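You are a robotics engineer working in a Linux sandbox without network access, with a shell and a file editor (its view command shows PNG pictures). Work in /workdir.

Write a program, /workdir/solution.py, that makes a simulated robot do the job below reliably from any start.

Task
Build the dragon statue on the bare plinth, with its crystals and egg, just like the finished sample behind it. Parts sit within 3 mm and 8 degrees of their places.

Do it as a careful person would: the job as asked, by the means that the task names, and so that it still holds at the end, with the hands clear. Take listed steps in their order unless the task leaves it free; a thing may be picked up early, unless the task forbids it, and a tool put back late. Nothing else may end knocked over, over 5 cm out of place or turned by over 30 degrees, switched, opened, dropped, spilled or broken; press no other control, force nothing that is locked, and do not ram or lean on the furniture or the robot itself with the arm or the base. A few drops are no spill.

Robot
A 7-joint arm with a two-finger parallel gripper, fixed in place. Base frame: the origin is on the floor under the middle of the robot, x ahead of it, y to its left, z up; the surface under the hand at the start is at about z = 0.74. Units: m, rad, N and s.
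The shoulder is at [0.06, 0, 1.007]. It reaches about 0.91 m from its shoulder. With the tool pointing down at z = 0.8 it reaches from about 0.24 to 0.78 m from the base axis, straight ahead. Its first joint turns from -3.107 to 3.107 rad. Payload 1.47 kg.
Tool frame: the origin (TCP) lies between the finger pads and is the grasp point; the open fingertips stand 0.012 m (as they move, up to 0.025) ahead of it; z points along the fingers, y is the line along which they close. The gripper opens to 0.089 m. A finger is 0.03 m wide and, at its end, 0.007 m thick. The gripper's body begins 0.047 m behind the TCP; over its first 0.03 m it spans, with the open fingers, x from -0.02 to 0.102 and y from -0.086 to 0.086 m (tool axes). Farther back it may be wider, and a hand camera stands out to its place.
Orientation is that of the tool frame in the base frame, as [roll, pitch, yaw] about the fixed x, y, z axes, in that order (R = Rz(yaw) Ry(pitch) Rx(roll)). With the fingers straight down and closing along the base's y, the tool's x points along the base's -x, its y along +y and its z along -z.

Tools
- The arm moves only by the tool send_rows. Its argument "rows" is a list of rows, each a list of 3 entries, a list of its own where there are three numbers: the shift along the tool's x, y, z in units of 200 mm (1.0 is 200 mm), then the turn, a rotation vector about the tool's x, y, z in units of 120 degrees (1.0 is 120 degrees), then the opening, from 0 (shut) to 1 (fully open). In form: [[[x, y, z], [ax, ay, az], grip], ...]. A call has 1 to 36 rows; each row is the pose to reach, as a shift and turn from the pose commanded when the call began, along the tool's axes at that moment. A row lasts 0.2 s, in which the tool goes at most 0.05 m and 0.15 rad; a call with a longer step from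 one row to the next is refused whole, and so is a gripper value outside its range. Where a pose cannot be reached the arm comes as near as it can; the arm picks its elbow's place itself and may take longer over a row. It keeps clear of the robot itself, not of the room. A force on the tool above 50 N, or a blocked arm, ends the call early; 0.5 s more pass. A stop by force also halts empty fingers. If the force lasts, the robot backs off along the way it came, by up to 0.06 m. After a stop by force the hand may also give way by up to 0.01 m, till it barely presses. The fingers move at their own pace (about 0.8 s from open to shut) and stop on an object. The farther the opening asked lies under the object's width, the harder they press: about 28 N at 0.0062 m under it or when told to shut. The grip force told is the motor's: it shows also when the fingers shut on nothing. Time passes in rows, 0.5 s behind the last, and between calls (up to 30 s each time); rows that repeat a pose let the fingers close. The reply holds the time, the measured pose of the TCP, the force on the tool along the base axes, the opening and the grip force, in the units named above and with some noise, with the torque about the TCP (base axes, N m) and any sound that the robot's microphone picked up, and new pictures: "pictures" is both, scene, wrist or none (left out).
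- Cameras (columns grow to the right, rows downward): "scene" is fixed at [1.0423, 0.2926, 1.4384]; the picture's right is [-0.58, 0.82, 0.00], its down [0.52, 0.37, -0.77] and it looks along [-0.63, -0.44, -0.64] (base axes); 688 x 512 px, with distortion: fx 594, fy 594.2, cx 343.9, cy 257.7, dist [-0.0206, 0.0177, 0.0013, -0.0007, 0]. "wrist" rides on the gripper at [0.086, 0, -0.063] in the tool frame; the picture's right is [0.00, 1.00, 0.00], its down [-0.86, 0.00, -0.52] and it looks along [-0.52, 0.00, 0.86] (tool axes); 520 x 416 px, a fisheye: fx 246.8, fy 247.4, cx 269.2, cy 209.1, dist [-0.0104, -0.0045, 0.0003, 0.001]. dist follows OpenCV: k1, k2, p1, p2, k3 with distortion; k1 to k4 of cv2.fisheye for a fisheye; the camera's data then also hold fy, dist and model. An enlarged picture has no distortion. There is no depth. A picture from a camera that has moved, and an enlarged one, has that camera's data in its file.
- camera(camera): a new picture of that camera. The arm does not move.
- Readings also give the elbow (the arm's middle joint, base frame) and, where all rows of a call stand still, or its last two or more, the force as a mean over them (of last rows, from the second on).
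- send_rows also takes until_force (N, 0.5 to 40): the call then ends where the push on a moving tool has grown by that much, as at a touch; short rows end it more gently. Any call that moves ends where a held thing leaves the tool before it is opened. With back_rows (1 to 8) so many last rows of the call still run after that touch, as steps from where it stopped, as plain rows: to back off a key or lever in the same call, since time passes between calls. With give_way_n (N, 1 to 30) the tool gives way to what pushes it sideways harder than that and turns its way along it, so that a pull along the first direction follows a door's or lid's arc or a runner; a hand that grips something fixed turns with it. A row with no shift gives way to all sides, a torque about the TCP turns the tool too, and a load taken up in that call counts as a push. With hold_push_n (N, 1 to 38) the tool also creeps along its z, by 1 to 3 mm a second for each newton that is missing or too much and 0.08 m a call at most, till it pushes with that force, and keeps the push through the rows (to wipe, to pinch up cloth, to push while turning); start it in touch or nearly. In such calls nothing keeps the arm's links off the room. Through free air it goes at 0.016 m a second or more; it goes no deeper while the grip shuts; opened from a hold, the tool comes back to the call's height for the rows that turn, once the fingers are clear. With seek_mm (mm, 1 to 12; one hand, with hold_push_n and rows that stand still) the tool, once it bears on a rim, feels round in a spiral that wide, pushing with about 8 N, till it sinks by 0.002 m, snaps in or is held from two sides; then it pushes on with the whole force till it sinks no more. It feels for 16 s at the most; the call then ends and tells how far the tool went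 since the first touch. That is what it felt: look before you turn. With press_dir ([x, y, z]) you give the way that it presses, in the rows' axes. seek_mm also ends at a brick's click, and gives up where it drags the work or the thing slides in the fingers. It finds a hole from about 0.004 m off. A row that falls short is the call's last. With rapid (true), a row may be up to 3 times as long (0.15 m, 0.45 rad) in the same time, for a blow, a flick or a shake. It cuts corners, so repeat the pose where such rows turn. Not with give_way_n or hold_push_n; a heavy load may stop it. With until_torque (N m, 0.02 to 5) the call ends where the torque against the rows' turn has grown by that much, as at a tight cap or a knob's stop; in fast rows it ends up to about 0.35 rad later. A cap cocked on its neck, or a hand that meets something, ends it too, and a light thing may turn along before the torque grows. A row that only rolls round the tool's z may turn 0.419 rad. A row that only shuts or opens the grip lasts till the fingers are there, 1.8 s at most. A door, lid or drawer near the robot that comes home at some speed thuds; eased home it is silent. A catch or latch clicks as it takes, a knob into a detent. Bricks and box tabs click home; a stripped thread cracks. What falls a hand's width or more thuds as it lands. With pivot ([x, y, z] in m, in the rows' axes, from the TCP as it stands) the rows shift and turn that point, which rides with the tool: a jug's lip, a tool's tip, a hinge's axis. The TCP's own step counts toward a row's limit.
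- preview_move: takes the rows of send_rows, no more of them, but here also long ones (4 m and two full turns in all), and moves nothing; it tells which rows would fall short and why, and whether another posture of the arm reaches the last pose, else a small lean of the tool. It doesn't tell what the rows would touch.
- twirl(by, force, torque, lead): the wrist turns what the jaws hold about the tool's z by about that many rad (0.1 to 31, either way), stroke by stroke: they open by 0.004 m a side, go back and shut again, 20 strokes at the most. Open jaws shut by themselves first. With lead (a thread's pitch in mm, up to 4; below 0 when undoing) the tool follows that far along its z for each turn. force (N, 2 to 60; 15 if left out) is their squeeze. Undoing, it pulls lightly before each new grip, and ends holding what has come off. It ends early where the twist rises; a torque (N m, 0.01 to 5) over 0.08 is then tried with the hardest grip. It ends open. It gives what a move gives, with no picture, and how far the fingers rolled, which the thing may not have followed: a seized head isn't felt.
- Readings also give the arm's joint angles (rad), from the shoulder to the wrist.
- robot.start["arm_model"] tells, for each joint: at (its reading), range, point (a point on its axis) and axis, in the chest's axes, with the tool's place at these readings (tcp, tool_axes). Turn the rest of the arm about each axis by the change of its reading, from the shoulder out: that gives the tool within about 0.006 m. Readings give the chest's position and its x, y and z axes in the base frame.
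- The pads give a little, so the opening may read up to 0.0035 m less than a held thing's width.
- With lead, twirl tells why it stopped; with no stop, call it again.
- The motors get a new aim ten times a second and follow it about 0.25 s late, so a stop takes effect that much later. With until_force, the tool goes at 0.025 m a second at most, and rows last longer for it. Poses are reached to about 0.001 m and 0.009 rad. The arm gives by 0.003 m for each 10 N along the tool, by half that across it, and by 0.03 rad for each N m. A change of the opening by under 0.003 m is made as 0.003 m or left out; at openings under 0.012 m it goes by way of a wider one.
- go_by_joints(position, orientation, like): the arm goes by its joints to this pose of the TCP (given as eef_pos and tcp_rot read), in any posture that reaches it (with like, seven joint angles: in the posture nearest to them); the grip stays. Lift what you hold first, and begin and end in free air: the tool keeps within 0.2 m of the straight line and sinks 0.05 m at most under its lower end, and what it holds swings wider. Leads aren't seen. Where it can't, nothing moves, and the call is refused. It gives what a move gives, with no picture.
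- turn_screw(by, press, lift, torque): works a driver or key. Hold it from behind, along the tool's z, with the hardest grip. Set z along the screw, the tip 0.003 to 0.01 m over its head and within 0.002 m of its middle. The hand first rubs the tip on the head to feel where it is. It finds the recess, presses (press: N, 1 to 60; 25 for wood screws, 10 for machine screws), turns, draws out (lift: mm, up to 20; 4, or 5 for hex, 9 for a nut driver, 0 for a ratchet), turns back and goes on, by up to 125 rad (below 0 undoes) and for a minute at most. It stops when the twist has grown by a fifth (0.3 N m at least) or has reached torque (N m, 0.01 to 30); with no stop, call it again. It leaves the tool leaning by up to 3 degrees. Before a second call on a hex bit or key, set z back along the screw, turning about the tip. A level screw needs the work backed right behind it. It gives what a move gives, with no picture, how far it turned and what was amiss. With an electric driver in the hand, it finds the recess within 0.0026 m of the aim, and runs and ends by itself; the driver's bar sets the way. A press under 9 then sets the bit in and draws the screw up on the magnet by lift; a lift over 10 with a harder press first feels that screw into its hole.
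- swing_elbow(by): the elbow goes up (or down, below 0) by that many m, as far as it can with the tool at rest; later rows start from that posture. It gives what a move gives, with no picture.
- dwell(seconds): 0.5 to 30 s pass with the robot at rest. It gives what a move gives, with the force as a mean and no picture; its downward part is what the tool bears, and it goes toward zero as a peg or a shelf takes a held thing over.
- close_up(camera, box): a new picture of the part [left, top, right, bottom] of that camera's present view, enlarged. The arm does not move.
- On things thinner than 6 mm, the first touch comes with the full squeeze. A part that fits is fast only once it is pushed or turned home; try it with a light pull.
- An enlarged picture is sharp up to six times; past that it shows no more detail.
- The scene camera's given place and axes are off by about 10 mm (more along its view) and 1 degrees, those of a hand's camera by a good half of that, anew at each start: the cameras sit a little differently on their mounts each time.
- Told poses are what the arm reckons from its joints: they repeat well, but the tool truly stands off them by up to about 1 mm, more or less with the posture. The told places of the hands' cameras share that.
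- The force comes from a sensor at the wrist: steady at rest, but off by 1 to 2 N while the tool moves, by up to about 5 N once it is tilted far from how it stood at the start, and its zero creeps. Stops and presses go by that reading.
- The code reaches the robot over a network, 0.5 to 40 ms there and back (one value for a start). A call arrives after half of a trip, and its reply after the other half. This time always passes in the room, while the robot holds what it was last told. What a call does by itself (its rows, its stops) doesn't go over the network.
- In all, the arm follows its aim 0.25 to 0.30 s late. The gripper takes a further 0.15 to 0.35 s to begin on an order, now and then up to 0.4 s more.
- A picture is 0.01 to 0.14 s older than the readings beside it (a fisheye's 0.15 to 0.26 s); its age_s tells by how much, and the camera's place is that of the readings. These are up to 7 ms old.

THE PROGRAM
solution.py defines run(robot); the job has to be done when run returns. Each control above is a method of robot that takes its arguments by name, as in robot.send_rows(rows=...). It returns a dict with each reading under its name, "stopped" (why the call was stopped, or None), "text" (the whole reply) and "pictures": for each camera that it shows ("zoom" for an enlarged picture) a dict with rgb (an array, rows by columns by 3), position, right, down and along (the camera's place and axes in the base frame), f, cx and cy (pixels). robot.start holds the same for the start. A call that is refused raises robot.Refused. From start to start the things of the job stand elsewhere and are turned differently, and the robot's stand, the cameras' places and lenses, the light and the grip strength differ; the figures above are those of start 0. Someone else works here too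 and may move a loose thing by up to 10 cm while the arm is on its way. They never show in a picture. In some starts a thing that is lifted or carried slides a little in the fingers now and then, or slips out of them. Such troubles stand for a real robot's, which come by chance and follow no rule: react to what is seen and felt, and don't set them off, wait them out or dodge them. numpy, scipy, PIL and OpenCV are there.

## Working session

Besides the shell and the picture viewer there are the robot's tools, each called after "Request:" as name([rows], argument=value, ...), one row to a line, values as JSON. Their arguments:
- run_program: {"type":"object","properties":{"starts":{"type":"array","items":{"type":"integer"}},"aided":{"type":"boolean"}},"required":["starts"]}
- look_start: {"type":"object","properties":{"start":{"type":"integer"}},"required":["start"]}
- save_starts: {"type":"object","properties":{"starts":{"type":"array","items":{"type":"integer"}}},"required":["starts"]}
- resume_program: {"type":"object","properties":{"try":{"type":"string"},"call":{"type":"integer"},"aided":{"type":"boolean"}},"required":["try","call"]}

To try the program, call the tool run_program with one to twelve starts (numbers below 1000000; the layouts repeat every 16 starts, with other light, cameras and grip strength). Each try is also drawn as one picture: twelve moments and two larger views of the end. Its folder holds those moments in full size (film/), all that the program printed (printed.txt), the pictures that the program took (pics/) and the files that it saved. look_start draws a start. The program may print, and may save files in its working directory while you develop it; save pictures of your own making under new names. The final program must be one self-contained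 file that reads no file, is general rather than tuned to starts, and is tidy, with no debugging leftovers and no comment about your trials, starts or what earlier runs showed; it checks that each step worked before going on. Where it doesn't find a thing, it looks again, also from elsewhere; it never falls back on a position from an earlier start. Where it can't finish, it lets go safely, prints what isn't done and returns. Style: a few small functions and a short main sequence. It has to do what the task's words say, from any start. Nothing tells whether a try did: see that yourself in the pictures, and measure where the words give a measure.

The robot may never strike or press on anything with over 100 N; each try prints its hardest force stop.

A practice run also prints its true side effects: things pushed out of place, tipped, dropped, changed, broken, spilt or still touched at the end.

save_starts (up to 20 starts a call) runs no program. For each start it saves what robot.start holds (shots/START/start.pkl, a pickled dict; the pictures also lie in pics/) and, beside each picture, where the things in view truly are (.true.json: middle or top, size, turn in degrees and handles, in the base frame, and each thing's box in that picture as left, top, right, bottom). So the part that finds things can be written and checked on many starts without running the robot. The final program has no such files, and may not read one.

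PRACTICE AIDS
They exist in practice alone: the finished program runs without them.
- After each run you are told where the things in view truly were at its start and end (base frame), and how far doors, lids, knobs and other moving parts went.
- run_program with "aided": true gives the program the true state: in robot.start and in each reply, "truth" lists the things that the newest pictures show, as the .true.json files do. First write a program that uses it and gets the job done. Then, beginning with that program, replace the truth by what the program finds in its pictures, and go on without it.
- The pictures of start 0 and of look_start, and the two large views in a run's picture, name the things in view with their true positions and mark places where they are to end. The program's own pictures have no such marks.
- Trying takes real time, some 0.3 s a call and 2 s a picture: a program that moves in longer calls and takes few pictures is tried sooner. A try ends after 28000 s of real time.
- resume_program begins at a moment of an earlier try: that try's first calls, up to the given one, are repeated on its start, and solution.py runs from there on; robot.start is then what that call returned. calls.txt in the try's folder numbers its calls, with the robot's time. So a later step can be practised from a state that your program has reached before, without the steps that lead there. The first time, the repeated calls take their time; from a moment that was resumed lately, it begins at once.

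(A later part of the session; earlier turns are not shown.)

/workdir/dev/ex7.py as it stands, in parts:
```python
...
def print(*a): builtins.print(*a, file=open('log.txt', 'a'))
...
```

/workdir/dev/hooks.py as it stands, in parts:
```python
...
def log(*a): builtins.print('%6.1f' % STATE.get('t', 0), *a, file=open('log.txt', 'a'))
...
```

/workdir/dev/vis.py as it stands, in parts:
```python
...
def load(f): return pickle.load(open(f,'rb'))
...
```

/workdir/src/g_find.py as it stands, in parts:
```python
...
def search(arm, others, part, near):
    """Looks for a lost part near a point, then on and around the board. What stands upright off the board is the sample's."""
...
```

```bash
cd /workdir; python3 dev/sumy.py '032*' tail,egg,crystal,head,body,neck,wing | cut -c1-520; echo; grep -n -B12 -A3 "REFUSED" runs/032_start141/log.txt | cut -c1-330 | tail -30
```

```text
140 tail @156: L.93 DROP GONE I.87t73 NONE [board 27>27 w66 r12] P H.85 down I.84t140 [board 0>1 w35 r6] P H.90 >b down I.85t139 [board 0>1 w35 r6] P H.94 >b down I.86t140 [board 0>2 w35 r6] P H.91 >b down I.85t144 [board 63>56 w29 r5] Px17.7 I.87t140 [board 63>43 w64 r10] P H.91 down I.90t141 [board 18>18 w12 r5] P H.89 down I.85t140 [board 0>2 w35 r6] P H.91 down I.89t144 [board 0>12 w23 r3] P H.90 down I.84t139 [board 54>45 w34 r5] P H.97 down I.87t59 [stand 0>59 w20 r5] P H.84 >s59 in L.93 [g] P H.89 >g in L.94
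140 tall crystal @2107: L.95 DROP GONE I.92t88 [stand 36>52 w18 r2] P H.85 >s53 in L.96 [g] P H.90 >g in L.94 OK
140 head @2878: L.90 H.88 >g DROP I.88t90 [board 0>9 w61 r5] P H.94 down I.83t91 [stand 63>40 w6 r9] P H.90 >s39 in L.91 [g] P H.89 >g in L.86 OK
141 tail @160: L.89 DROP GONE I.84t139 [board 63>45 w64 r10] P H.85 down I.79t139 [board 54>54 w34 r5] P H.94 down I.86t59 [stand 0>59 w20 r6] P H.84 >s58 in L.92 [g] P H.90 >g in L.93 OK
141 tall crystal @966: L.95 H.88 >g DROP I.89t88 [board 9>9 w17 r3] Px31.2 I.92t88 [board 0>0 w72 r7] P H.91 down I.92t88 [stand 27>61 w19 r3] P H.86 >s61 in L.96 [g] P H.88 >g in L.96 OK
141 head @1964: L.85 DROP GONE I.82t91 [stand 63>40 w6 r8] P SHO SHO REF REF SHO SHO H.92! >s40 SHO SHO REF REF SHO SHO SHO SHO SHO REF REF SHO SHO SHO SHO REF REF SHO SHO H.89 >s40 SHO SHO REF REF SHO SHO SHO SHO SHO REF REF SHO SHO H.86 >b48 SHO SHO REF REF REF down SHO SHO
142 tail @167: L.87 H.89 >g DROP I.84t144 [board 0>7 w23 r3] P H.87 down I.86t140 [board 0>2 w35 r6] P H.92 down I.81t142 [board 63>45 w34 r5] P H.91 down I.87t59 [stand 0>59 w20 r5] P H.81 >s56 in L.25t7! I.88t143 [board 18>63 w14 r5] P H.66 H.79 >b36 down I.84t140 [board 0>2 w35 r6] P H.93 down I.87t143 [board 63>36 w65 r10] P H.91 down I.84t98 [stand 54>48 w11 r7] P H.89 >s49 in L.92t6 [g] P H.89 >g in L.91 OK
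142 short crystal @1841: L.89 DROP GONE I.88t87 [stand 36>51 w19 r6] P H.82 >s50 in L.81 [g] P H.90 >g in L.94 OK
142 left wing @2611: L.94 [g] left Px24.4 I.89t6 H.89 >s in L.91t8 [g] P H.96 >g inX H.94 >g in L.95 OK
142 head @3135: L.90 H.86 >g DROP I.84t90 [board 45>45 w39 r3] P H.79 down I.84t75 [stand 63>12 w25 r2] P H.91 >s12 in L.83 [g] P H.92 >g in L.91 OK
143 egg @254: L.86 DROP GONE I.85t104 [board 9>18 w25 r1] P H.82 down I.91t104 [stand 63>41 w24 r5] P H.76 >s41 in L.86 [g] P H.86 >g in L.94 OK
143 short crystal @750: L.93 DROP GONE I.86t86 [stand 27>59 w19 r6] P H.84 >s59 SHO REF REF SHO inX SHO SHO REF REF SHO SHO H.87! >s60 SHO inX SHO SHO REF REF SHO SHO H.87! >g60 in L.91 OK
143 head @1563: L.88 H.89 >g DROP I.84t91 [stand 63>40 w6 r8] P H.94 >s40 in L.88 [g] P H.89 >g in L.83 OK
144 tail @160: L.88 H.91 >g DROP I.88t59 [board 18>25 w18 r4] P H.78 >b21 down I.87t58 [stand 0>58 w20 r6] P H.76 >s59 in L.91 [g] P H.90 >g in L.94 OK
144 short crystal @756: L.94 DROP GONE LOST
144 short crystal @1186: LOST
144 head @1650: L.90 DROP GONE I.87t151 [board 63>27 w25 r6] P H.82 down I.92t75 [stand 54>23 w25 r4] P H.92 >s22 in L.82 [g] P H.90 >g in L.83 OK
144 short crystal @2157: LOST
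144 short crystal @2325: LOST
144 short crystal @2526: LOST
144 short crystal @2695: LOST
145 tail @159: L.86 DROP GONE I.82t139 [board 9>11 w24 r4] P H.85 >b10 down I.86t142 [board 63>43 w66 r10] P SHO SHO REF REF SHO SHO H.90 SHO SHO REF REF SHO SHO SHO H.81 >b45 SHO SHO REF REF SHO SHO SHO SHO SHO REF REF SHO SHO SHO SHO REF REF SHO SHO H.80 NONE SHO SHO REF REF SHO SHO down SHO I.82t144 [board 63>36 w66 r10] P H.89 down I.87t59 [stand 0>59 w12 r8] P H.85 >s58 in L.92 [g] P H.91 >g in L.81 OK
145 tall crystal @1216: L.66 DROP GONE I.81t88 [board 0>1 w73 r5] P H.92 down I.83t88 [stand 27>61 w19 r3] P H.89 >s61 in L.67 [g] P H.93 >g in L.61 OK
145 head @2099: L.84 H.88 >g DROP I.81t96 [stand 45>57 w6 r7] P H.89! >s57 in L.82 [g] P H.92 >g in L.74 OK
146 egg @251: L.81 DROP GONE I.27t47! I.85t104 [board 9>9 w25 r1] P H.82 >b down I.88t104 [stand 54>50 w25 r5] P H.87 >s50 in L.90 [g] P H.87 >g in L.87 OK
146 tall crystal @867: L.93 H.87 >g DROP I.91t88 [board 0>2 w72 r6] P H.91 down I.88t88 [stand 36>52 w18 r3] P H.88 >s52 in L.93 [g] P H.90 >g in L.91 OK
146 head @1740: L.79 DROP GONE I.81t89 [board 36>54 w39 r3] P H.91 down I.90t76 [board 0>3 w25 r6] P H.90 down I.86t75 [stand 54>21 w25 r3] P H.93 >s21 in L.72 [g] P H.84 >g in L.84 OK
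147 tail @166: L.85 H.89 >g DROP I.85t177 [board 54>49 w20 r2] P H.93 down I.86t146 [board 63>27 w66 r10] P H.83 down I.77t59 [stand 0>59 w20 r5] P H.82 >s57 in L.87t6 [g] P H.90 >g in L.86 OK
147 short crystal @970: L.94 DROP GONE I.96 [g] P H.82 >g in L.93 OK
147 head @1673: L.90 DROP GONE I.92t30 [stand 0>30 w33 r3] P H.93 >s29 inX H.88 >s in L.91 [g] P H.87 >g in L.83 OK
148 tail @156: L.84 H.87 >g DROP I.86t60 [stand 0>60 w14 r6] P H.81 >s60 in L.91 [g] P H.91 >g in L.94 OK
148 short crystal @613: L.95 DROP GONE I.95t86 [stand 45>41 w19 r4] P H.89 >s42 inX H.85 >s45 in L.95 [g] P H.84 >g in L.87 OK
148 head @1554: L.92 DROP GONE I.86t90 [board 27>63 w39 r2] P H.85 down I.92t76 [stand 36>40 w25 r4] P H.91 >s40 in L.92 [g] P H.86 >g in L.86 OK
149 tail @165: L.86 H.90 >g DROP I.86t58 [stand 0>58 w20 r6] P left I.87t54 [stand 0>54 w12 r7] P H.83 >s53 inX H.80 NONE down I.86t58 [stand 0>59 w20 r6] P H.85 >s59 in L.90 [g] P H.89 >g in L.94 OK
149 short crystal @948: L.94 H.89 >g DROP I.88t87 [stand 36>51 w19 r4] P H.85 >s50 in L.94 [g] P H.87 >g in L.94 OK
149 body @1400: L.86 left GONE I.83 [g] P H.89 >g in L.87 OK
149 neck @1610: L.87 left GONE I.94 [g] P H.95 >g in L.89 OK

197-2165.8       SHORT from [587.5 -55.9 973.8] roll -0.82 goal [ 587.5  -55.9 1157.9] roll -0.82 lean [ -8.4 -19.9   0. ] spare 123 at [586.2 -56.2 983. ] roll -0.82 t: 2165.8 | eef_pos: [0.5862, -0.0562, 0.983] | tcp_rot: [2.801, -0.164, 0.74] | ft_force: [-0.7, 0.0, -0.8] | mean force: [-0.8, -0.02, -0.78] | ft_torque: [-0.02
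198:2165.8       REFUSED go_by_joints {'position': [0.64, -0.07, 1.16], 'like': [-0.12, 0.2, 0.0, 1.7, 0.0, 1.24, -1.24], 'orientation': [2.75, -0.04, 1.13]} q [-0.815, 1.22, 1.813, 1.574, 1.574, -1.665, -3.068] it found no way there; nothing moved
199:2165.8       REFUSED go_by_joints {'position': [0.51, -0.05, 1.16], 'like': [-0.12, 0.2, 0.0, 1.7, 0.0, 1.24, -1.24], 'orientation': [3.14, 0.0, 1.12]} q [-0.815, 1.22, 1.813, 1.574, 1.574, -1.665, -3.068] it found no way there; nothing moved
200-2167.6       SHORT from [586.2 -56.2 983. ] roll -0.82 goal [ 639.1  -69.7 1157.9] roll -1.24 lean [ -7.6 -21.1   0. ] spare 89 at [586.4 -55.  985. ] roll -0.81 t: 2167.6 | eef_pos: [0.5864, -0.055, 0.985] | tcp_rot: [2.794, -0.169, 0.74] | ft_force: [-0.7, -0.2, -1.0] | mean force: [-0.83, -0.01, -0.93] | ft_torque: [0.0, 
201-2169.4       SHORT from [586.4 -55.  985. ] roll -0.81 goal [639.1 -69.7 932.5] roll -1.24 lean [ -7.6 -21.1   0. ] spare 197 at [586.4 -55.  985. ] roll -0.81 t: 2169.4 | eef_pos: [0.5864, -0.055, 0.985] | tcp_rot: [2.794, -0.169, 0.74] | ft_force: [-1.0, -0.1, -1.0] | mean force: [-0.82, -0.04, -0.92] | ft_torque: [-0.01, 
202-2176.8 fit_in_hand 0.89 169 tip [ 0.1  0.1 -0. ] turn [-0.1 -0.2 -0.7] open 4.0 [651.3 -82.5 881.2] yaw 41 tilt 51.5 | err [-0.4 -0.5  0.1] true yaw -140.0 tilt 51 age 0 k33 (0.1s)
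203-2176.8 plan stand cost 0.0 rise 0 lean 40 roll -1.2 width 4.0 risk 8.9 ['stand'] k34 (0.2s)
204-2181.7       SHORT from [639.1 -69.7 932.5] roll 0.51 goal [551.3 127.4 867.8] roll -1.23 lean [-20.9  34.1   0. ] spare 27 at [596.9  18.2 902.8] roll -0.29 t: 2181.7 | eef_pos: [0.5969, 0.0182, 0.9028] | tcp_rot: [2.934, 0.131, 0.309] | ft_force: [-0.7, 0.1, -0.9] | mean force: [-0.55, -0.02, -0.77] | ft_torque: [-0.03, -0
205-2183.4       SHORT from [596.9  18.2 902.8] roll -0.29 goal [ 596.9   18.2 1157.9] roll -0.29 lean [-13.6   3.4   0. ] spare 14 at [595.5  17.9 912.5] roll -0.29 t: 2183.4 | eef_pos: [0.5955, 0.0179, 0.9125] | tcp_rot: [2.934, 0.131, 0.309] | ft_force: [-0.7, 0.1, -1.0] | mean force: [-0.57, 0.06, -0.91] | ft_torque: [-0.04,
206:2183.4       REFUSED go_by_joints {'position': [0.55, 0.13, 1.16], 'like': [0.25, 0.2, 0.0, 1.7, 0.0, 1.24, -1.18], 'orientation': [-3.0, 0.26, 1.46]} q [-0.08, 1.131, 0.838, 0.681, 2.208, -1.67, -3.063] it found no way there; nothing moved
207:2183.4       REFUSED go_by_joints {'position': [0.5, 0.11, 1.16], 'like': [0.25, 0.2, 0.0, 1.7, 0.0, 1.24, -1.23], 'orientation': [-3.14, 0.0, 1.48]} q [-0.08, 1.131, 0.838, 0.681, 2.208, -1.67, -3.063] it found no way there; nothing moved
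208-2185.3       SHORT from [595.5  17.9 912.5] roll -0.29 goal [ 551.3  127.4 1157.9] roll -1.18 lean [-13.9   9.9   0. ] spare 1 at [593.6  19.3 914.4] roll -0.29 t: 2185.3 | eef_pos: [0.5936, 0.0193, 0.9144] | tcp_rot: [2.934, 0.131, 0.317] | ft_force: [-0.8, -0.1, -0.8] | mean force: [-0.67, -0.03, -0.81] | ft_torque: [0.0, 
209-2187.0       SHORT from [593.6  19.3 914.4] roll -0.29 goal [551.3 127.4 867.8] roll -1.23 lean [-20.9  34.1   0. ] spare 27 at [592.1  20.5 913.5] roll -0.31 t: 2187.0 | eef_pos: [0.5921, 0.0205, 0.9135] | tcp_rot: [2.938, 0.14, 0.332] | ft_force: [-0.6, 0.0, -0.8] | mean force: [-0.6, 0.06, -0.75] | ft_torque: [-0.01, -0.0
210-2189.0       SHORT from [592.1  20.5 913.5] roll -0.31 goal [592.1  20.5 963.5] roll -0.31 lean [-13.6   3.7   0. ] spare 118 at [589.7  20.4 924.9] roll -0.31 t: 2189.0 | eef_pos: [0.5897, 0.0204, 0.9249] | tcp_rot: [2.934, 0.133, 0.332] | ft_force: [-0.7, 0.2, -1.0] | mean force: [-0.74, 0.19, -0.8] | ft_torque: [-0.05, -0
211-2192.5       SHORT from [589.7  20.4 924.9] roll -0.31 goal [599.1 -69.7 932.5] roll -1.62 lean [ -6.5 -19.4   0. ] spare 228 at [589.7   7.  925.1] roll -0.51 t: 2192.5 | eef_pos: [0.5897, 0.007, 0.9251] | tcp_rot: [2.946, 0.094, 0.511] | ft_force: [-0.7, 0.2, -0.8] | mean force: [-0.71, 0.17, -0.79] | ft_torque: [-0.04, -0
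212-2194.3       SHORT from [589.7   7.  925.1] roll -0.51 goal [ 589.7    7.  1157.9] roll -0.51 lean [-12.4  -0.9   0. ] spare 38 at [587.    7.3 935.2] roll -0.51 t: 2194.3 | eef_pos: [0.587, 0.0073, 0.9352] | tcp_rot: [2.946, 0.092, 0.513] | ft_force: [-0.8, 0.2, -0.8] | mean force: [-0.68, 0.24, -0.77] | ft_torque: [-0.03, 
213:2194.3       REFUSED go_by_joints {'position': [0.6, -0.07, 1.16], 'like': [-0.13, 0.2, 0.0, 1.7, 0.0, 1.24, -1.62], 'orientation': [2.79, 0.08, 1.47]} q [-0.335, 1.073, 1.218, 1.038, 1.984, -1.662, -3.063] it found no way there; nothing moved
214:2194.3       REFUSED go_by_joints {'position': [0.51, -0.06, 1.16], 'like': [-0.13, 0.2, 0.0, 1.7, 0.0, 1.24, -1.62], 'orientation': [3.14, 0.0, 1.49]} q [-0.335, 1.073, 1.218, 1.038, 1.984, -1.662, -3.063] it found no way there; nothing moved
215-2196.1       SHORT from [587.    7.3 935.2] roll -0.51 goal [ 599.1  -69.7 1157.9] roll -1.62 lean [ -6.5 -19.4   0. ] spare 110 at [586.5   6.  938.5] roll -0.52 t: 2196.1 | eef_pos: [0.5865, 0.006, 0.9385] | tcp_rot: [2.941, 0.087, 0.525] | ft_force: [-0.6, 0.2, -0.7] | mean force: [-0.67, 0.19, -0.88] | ft_torque: [-0.04,
216-2197.8       SHORT from [586.5   6.  938.5] roll -0.52 goal [599.1 -69.7 932.5] roll -1.62 lean [ -6.5 -19.4   0. ] spare 228 at [584.9   3.  937.3] roll -0.57 t: 2197.8 | eef_pos: [0.5849, 0.003, 0.9373] | tcp_rot: [2.934, 0.077, 0.565] | ft_force: [-0.8, 0.1, -0.8] | mean force: [-0.72, 0.0, -0.77] | ft_torque: [-0.02, -0.
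217-2209.1 fit_in_hand 0.86 221 tip [-0.2  0.2 -0. ] turn [ 0.2 -0.3  1.1] open 4.0 [608.6 -76.9 879.6] yaw 16 tilt 40.3 | err [ 0.3 -0.1 -0.6] true yaw -163.0 tilt 40 age 0 k35 (0.1s)
218-2209.1 plan board cost 25.4 rise 19 lean 48 roll -1.3 width 4.0 risk 8.9 ['stand', 'stand'] k36 (1.5s)
219-2216.2       SHORT from [599.1 -69.7 932.5] roll 1.00 goal [ 607.5 -381.2  862.4] roll -1.32 lean [ 35.5 -32.9   0. ] spare 45 at [ 602.6 -232.7 1026.7] roll -0.24 t: 2216.2 | eef_pos: [0.6026, -0.2327, 1.0267] | tcp_rot: [-2.777, -0.41, -0.237] | ft_force: [-0.8, 0.0, -0.6] | mean force: [-0.75, 0.06, -0.5] | ft_torque: [0.
220-2218.0       SHORT from [ 602.6 -232.7 1026.7] roll -0.24 goal [ 602.6 -232.7 1157.7] roll -0.24 lean [ 15.6 -26.8   0. ] spare 71 at [ 601.5 -230.6 1036.2] roll -0.23 t: 2218.0 | eef_pos: [0.6015, -0.2306, 1.0362] | tcp_rot: [-2.777, -0.41, -0.246] | ft_force: [-0.9, -0.2, -0.6] | mean force: [-0.89, 0.07, -0.67] | ft_torqu
221:2218.0       REFUSED go_by_joints {'position': [0.61, -0.38, 1.16], 'like': [-0.61, 0.2, 0.0, 1.7, 0.0, 1.24, -1.41], 'orientation': [2.99, -0.87, 0.87]} q [-0.84, 1.255, 2.042, 0.62, 1.717, -1.665, -3.06] it found no way there; nothing moved
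222:2218.0       REFUSED go_by_joints {'position': [0.43, -0.26, 1.16], 'like': [-0.61, 0.2, 0.0, 1.7, 0.0, 1.24, -1.32], 'orientation': [3.14, 0.0, 0.72]} q [-0.84, 1.255, 2.042, 0.62, 1.717, -1.665, -3.06] it found no way there; nothing moved
223:2218.0       REFUSED send_rows {} q [-0.84, 1.255, 2.042, 0.62, 1.717, -1.665, -3.06] row 10 steps farther than a row can; nothing moved
224-2221.4 set_down None (0.0s)
225-2226.1       SHORT from [ 579.1 -243.4 1032.1] roll -0.27 goal [ 579.1 -243.4 1072.1] roll -0.27 lean [ 15.4 -27.    0. ] spare 130 at [ 577.1 -242.3 1064.3] roll -0.27 t: 2226.1 | eef_pos: [0.5771, -0.2423, 1.0643] | tcp_rot: [-2.777, -0.413, -0.244] | ft_force: [-0.6, 0.0, -0.5] | mean force: [-0.82, 0.01, -0.51] | ft_torq
226-2228.0       SHORT from [ 577.1 -242.3 1064.3] roll -0.27 goal [ 577.1 -242.3 1080. ] roll -0.27 lean [ 15.4 -27.1   0. ] spare 128 at [ 575.5 -241.  1071.4] roll -0.26 t: 2228.0 | eef_pos: [0.5755, -0.241, 1.0714] | tcp_rot: [-2.775, -0.422, -0.255] | ft_force: [-0.9, -0.2, -0.4] | mean force: [-0.99, -0.04, -0.39] | ft_tor
```

```bash
cd /workdir; cat > dev/qlog.py <<'E'
import sys,re
for R in sys.argv[1:]:
    L=open(f'/workdir/runs/{R}/log.txt').read().split('\n'); first=[i for i,l in enumerate(L) if 'SHORT' in l or 'REFUSED' in l]
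    if not first: continue
    print('##',R)
    for l in L[max(first[0]-4,0):first[0]+8]:
        q=re.search(r'joint angles: (\[.*?\])',l); why=l.split(' | ')[-1][:230] if 'SHORT' in l else ''
        print(l.split(' t: ')[0][:230], q[1] if q else '', why)
E
python3 dev/qlog.py 032_start141 032_start143 032_start145; python3 - <<'E'
import pickle,numpy as np
d=pickle.load(open('/workdir/shots/'+sorted(__import__('os').listdir('/workdir/shots'))[0]+'/start.pkl','rb'))
print(d['arm_model'])
E
grep -l "no way there" runs/0[23]*/log.txt
```

```text
## 032_start141
2100.0 follow_plinth moved [-0.   0.  -0.1] -0.0 (1.3s)  
2100.0 plan stand cost 0.0 rise 0 lean 40 roll -1.2 width 6.4 risk 8.9 () k30 | pick lean 63 roll 0.1 of 4998 (0.1s)  
2116.9    closed p330 p331 opening 4.0 force [-0.6 -0.3 -0.9] [ 591.3 -153.5  798.6] yaw 38 tilt 90.7 | err [-0.6  1.3  2.1] true yaw -142.0 tilt 89 age 0  
2118.7 pick True opening 4.0 of 6.4 call 1359 (0.1s)  
2138.7       SHORT from [599.1 -69.7 931.8] roll -0.32 goal [599.1 -69.7 931.8] roll -1.19 lean [ -6.5 -19.4   0. ] spare 228 at [599.1 -70.5 931.6] roll -0.82 [-0.86, 1.258, 1.723, 1.6, 1.571, -1.539, -3.063] chest axes: [[1.0, 0.0, 0.0], [0.0, 1.0, 0.0], [0.0, 0.0, 1.0]]
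2140.4       SHORT from [599.1 -70.5 931.6] roll -0.82 goal [ 599.1  -70.5 1157.2] roll -0.82 lean [ -6.4 -19.5   0. ] spare 111 at [597.4 -69.3 941.4] roll -0.81 [-0.834, 1.344, 1.822, 1.588, 1.484, -1.651, -3.063] chest axes: [[1.0, 0.0, 0.0], [0.0, 1.0, 0.0], [0.0, 0.0, 1.0]]
2140.4       REFUSED go_by_joints {'position': [0.6, -0.07, 1.16], 'like': [-0.13, 0.2, 0.0, 1.7, 0.0, 1.24, -1.19], 'orientation': [2.79, -0.07, 1.07]} q [-0.834, 1.344, 1.822, 1.588, 1.484, -1.651, -3.063] it found no way there;  
2140.4       REFUSED go_by_joints {'position': [0.51, -0.06, 1.16], 'like': [-0.13, 0.2, 0.0, 1.7, 0.0, 1.24, -1.19], 'orientation': [3.14, 0.0, 1.06]} q [-0.834, 1.344, 1.822, 1.588, 1.484, -1.651, -3.063] it found no way there;   
2142.2       SHORT from [597.4 -69.3 941.4] roll -0.81 goal [ 599.1  -69.7 1157.2] roll -1.19 lean [ -6.5 -19.4   0. ] spare 111 at [596.3 -68.1 945.4] roll -0.81 [-0.833, 1.339, 1.827, 1.585, 1.489, -1.655, -3.063] chest axes: [[1.0, 0.0, 0.0], [0.0, 1.0, 0.0], [0.0, 0.0, 1.0]]
2144.0       SHORT from [596.3 -68.1 945.4] roll -0.81 goal [599.1 -69.7 931.8] roll -1.19 lean [ -6.5 -19.4   0. ] spare 228 at [596.5 -68.1 945.2] roll -0.81 [-0.85, 1.262, 1.759, 1.592, 1.56, -1.583, -3.06] chest axes: [[1.0, 0.0, 0.0], [0.0, 1.0, 0.0], [0.0, 0.0, 1.0]]
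2144.0 fit_in_hand 0.92 241 tip [-1.8  1.   0.9] turn [0.3 0.5 3.5] open 4.0 [615.7 -84.6 882.2] yaw 83 tilt 58.9 | err [  3.1   3.7 -14.9] true yaw -65.0 tilt 60 age 0 k31 (0.1s)  
2144.0 plan stand cost 0.0 rise 0 lean 40 roll -1.2 width 4.0 risk 8.9 [] k32 (0.2s)  
## 032_start143
 928.2    closed p146 p147 opening 18.9 force [-0.2 -0.3 -0.8] [ 568.4 -215.5  793.4] yaw -52 tilt 86.3 | err [-0.6 -1.   1.3] true yaw -52.0 tilt 87 age 0  
 930.1 pick True opening 18.9 of 19.2 call 577 (0.1s)  
 948.8 fit_in_hand 0.84 171 tip [ 0.4 -0.1  1.1] turn [-0.5  0.   0.8] open 18.9 [ 590.9 -145.7  833.7] yaw 77 tilt 39.3 | err [-0.7 -0.3  0.5] true yaw 77.0 tilt 39 age 0 k12 (0.1s)  
 948.8 plan stand cost 7.4 rise 6 lean 59 roll 0.3 width 18.9 risk 6.6 [] k13 (0.1s)  
 953.8       SHORT from [ 579.6 -151.7  867.1] roll -0.01 goal [401.6 103.8 851.1] roll 0.30 lean [ -0.6 -59.3   0. ] spare 506 at [423.   73.  895.5] roll 0.23 [1.758, -0.236, -1.138, 3.087, 0.787, -0.979, -0.274] chest axes: [[1.0, 0.0, 0.0], [0.0, 1.0, 0.0], [0.0, 0.0, 1.0]]
 956.1       REFUSED go_by_joints {'position': [0.4, 0.1, 1.13], 'like': [0.29, 0.2, 0.0, 1.7, 0.0, 1.24, 0.3], 'orientation': [3.13, -1.04, 0.01]} q [1.665, -0.819, -0.545, 2.407, 1.792, -1.3, -1.609] it found no way there; nothi  
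 956.1       REFUSED go_by_joints {'position': [0.49, 0.13, 1.13], 'like': [0.29, 0.2, 0.0, 1.7, 0.0, 1.24, 0.3], 'orientation': [3.14, 0.0, -0.0]} q [1.665, -0.819, -0.545, 2.407, 1.792, -1.3, -1.609] it found no way there; nothi  
 963.2       SHORT from [401.6 103.8 851.1] roll 0.30 goal [401.6 103.8 812.1] roll 0.30 lean [ -0.6 -59.3   0. ] spare 488 at [403.4 103.5 822.2] roll 0.29 [3.065, -0.778, -2.433, 2.955, 0.632, -1.662, -0.173] chest axes: [[1.0, 0.0, 0.0], [0.0, 1.0, 0.0], [0.0, 0.0, 1.0]]
 963.2 plug_in False (0.0s)  
 985.9       SHORT from [ 579.6 -151.7  868.1] roll -0.14 goal [ 579.6 -151.7  868.1] roll -1.02 lean [  8.3 -25.5   0. ] spare 251 at [ 579.8 -151.7  867.6] roll -0.75 [1.92, -1.496, -1.342, 1.747, 1.581, -1.33, -3.058] chest axes: [[1.0, 0.0, 0.0], [0.0, 1.0, 0.0], [0.0, 0.0, 1.0]]
 987.7       SHORT from [ 579.8 -151.7  867.6] roll -0.75 goal [ 579.8 -151.7 1134.4] roll -0.75 lean [  8.2 -25.2   0. ] spare 136 at [ 579.4 -151.7  881.4] roll -0.75 [1.927, -1.477, -1.323, 1.73, 1.604, -1.346, -3.063] chest axes: [[1.0, 0.0, 0.0], [0.0, 1.0, 0.0], [0.0, 0.0, 1.0]]
 987.7       REFUSED go_by_joints {'position': [0.58, -0.15, 1.13], 'like': [-0.28, 0.2, 0.0, 1.7, 0.0, 1.24, -1.02], 'orientation': [2.94, -0.43, 0.78]} q [1.927, -1.477, -1.323, 1.73, 1.604, -1.346, -3.063] it found no way there  
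## 032_start145
 439.6 follow_plinth moved [-0.  -0.   0.3] -0.0 (1.2s)  
 439.6 plan board cost 23.9 rise 90 lean 43 roll 0.8 width 66.4 risk 10.5 () k6 | pick lean 63 roll 0.2 of 802 (2.4s)  
 459.1    closed p84 p85 opening 65.7 force [-0.2  0.6  2.8] [ 598.7 -135.8  802.5] yaw 16 tilt 141.8 | err [-1.2  1.2 -1.5] true yaw -164.0 tilt 141 age 0  
 460.9 pick True opening 65.7 of 66.4 call 297 (0.1s)  
 468.3       SHORT from [ 598.1 -160.1  831.9] roll 0.22 goal [ 589.1 -190.3  875.8] roll 1.52 lean [  5.9 -17.5   0. ] spare 199 at [ 592.3 -179.9  861.2] roll 1.09 [-2.679, -0.929, 1.815, 1.887, -1.6, -0.972, 3.067] chest axes: [[1.0, 0.0, 0.0], [0.0, 1.0, 0.0], [0.0, 0.0, 1.0]]
 470.0       SHORT from [ 592.3 -179.9  861.2] roll 1.09 goal [ 592.3 -179.9 1130.2] roll 1.09 lean [ -6.1 -29.8   0. ] spare 160 at [ 592.9 -179.7  864.8] roll 1.09 [-2.677, -0.927, 1.81, 1.88, -1.609, -0.976, 3.079] chest axes: [[1.0, 0.0, 0.0], [0.0, 1.0, 0.0], [0.0, 0.0, 1.0]]
 470.0       REFUSED go_by_joints {'position': [0.59, -0.19, 1.13], 'like': [-0.35, 0.2, 0.0, 1.7, 0.0, 1.24, 1.52], 'orientation': [-2.88, 0.19, -1.84]} q [-2.677, -0.927, 1.81, 1.88, -1.609, -0.976, 3.079] it found no way there;  
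 470.0       REFUSED go_by_joints {'position': [0.48, -0.15, 1.13], 'like': [-0.35, 0.2, 0.0, 1.7, 0.0, 1.24, 1.52], 'orientation': [-3.14, 0.0, -1.87]} q [-2.677, -0.927, 1.81, 1.88, -1.609, -0.976, 3.079] it found no way there;   
 471.8       SHORT from [ 592.9 -179.7  864.8] roll 1.09 goal [ 589.1 -190.3 1130.2] roll 1.52 lean [  5.9 -17.5   0. ] spare 90 at [ 592.8 -179.1  867.4] roll 1.09 [-2.676, -0.918, 1.81, 1.888, -1.6, -0.977, 3.06] chest axes: [[1.0, 0.0, 0.0], [0.0, 1.0, 0.0], [0.0, 0.0, 1.0]]
 473.5       SHORT from [ 592.8 -179.1  867.4] roll 1.09 goal [ 589.1 -190.3  875.8] roll 1.52 lean [  5.9 -17.5   0. ] spare 199 at [ 592.8 -179.1  867.4] roll 1.09 [-2.676, -0.918, 1.81, 1.888, -1.6, -0.977, 3.06] chest axes: [[1.0, 0.0, 0.0], [0.0, 1.0, 0.0], [0.0, 0.0, 1.0]]
 485.3 fit_in_hand 0.90 141 tip [-0.1 -0.3  0.1] turn [-0.2  3.4  1.4] open 65.7 [ 567.1 -179.7  878.2] yaw 85 tilt 153.4 | err [-0.1 -0.3 -0.1] true yaw -94.0 tilt 153 age 0 k7 (0.1s)  
 488.2       SHORT from [ 589.1 -190.3  875.8] roll -1.09 goal [ 604.  -197.6  876.8] roll 0.79 lean [45.9 -4.   0. ] spare 56 at [ 590.7 -189.9  875.7] roll -0.80 [-3.058, -1.307, 1.655, 1.232, -1.513, -1.651, 1.566] chest axes: [[1.0, 0.0, 0.0], [0.0, 1.0, 0.0], [0.0, 0.0, 1.0]]
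{'at': [-0.71489, -0.23335, 0.13963, 2.06996, 0.03403, 1.30324, 2.55411], 'range': [[-3.05433, 3.05433], [-2.02458, 2.05949], [-3.05433, 3.05433], [-0.05236, 3.15905], [-3.05433, 3.05433], [-1.65806, 3.10669], [-3.05433, 3.05433]], 'point': [[0.06, 0.0, 0.0], [0.06, 0.0, 0.0], [0.0088, 0.0444, 0.2851], [0.0518, 0.0168, 0.2971], [0.3451, -0.1756, 0.2812], [0.3451, -0.1756, 0.2812], [0.4084, -0.2177, 0.1842]], 'axis': [[0.0, 0.0, 1.0], [0.6556, 0.7551, 0.0], [-0.1747, 0.1516, 0.9729], [0.547, 0.8365, -0.0322], [0.8024, -0.5349, -0.2646], [0.5548, 0.832, 0.0006], [0.0002, 0.0006, -1.0]], 'slides': [False, False, False, False, False, False, False], 'tcp': [0.4084, -0.2176, 0.0344], 'tool_axes': [[-1.0, 0.0006, -0.0002], [0.0006, 1.0, 0.0006], [0.0002, 0.0006, -1.0]]}
runs/021_start54/log.txt
runs/021_start60/log.txt
runs/022_start64/log.txt
runs/023_start70/log.txt
runs/023_start71/log.txt
runs/023_start72/log.txt
runs/023_start73/log.txt
runs/023_start74/log.txt
runs/023_start75/log.txt
runs/023_start76/log.txt
runs/023_start77/log.txt
runs/025_start79/log.txt
runs/027_start113/log.txt
runs/027_start116/log.txt
runs/030_start123/log.txt
runs/032_start141/log.txt
runs/032_start143/log.txt
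runs/032_start145/log.txt
```

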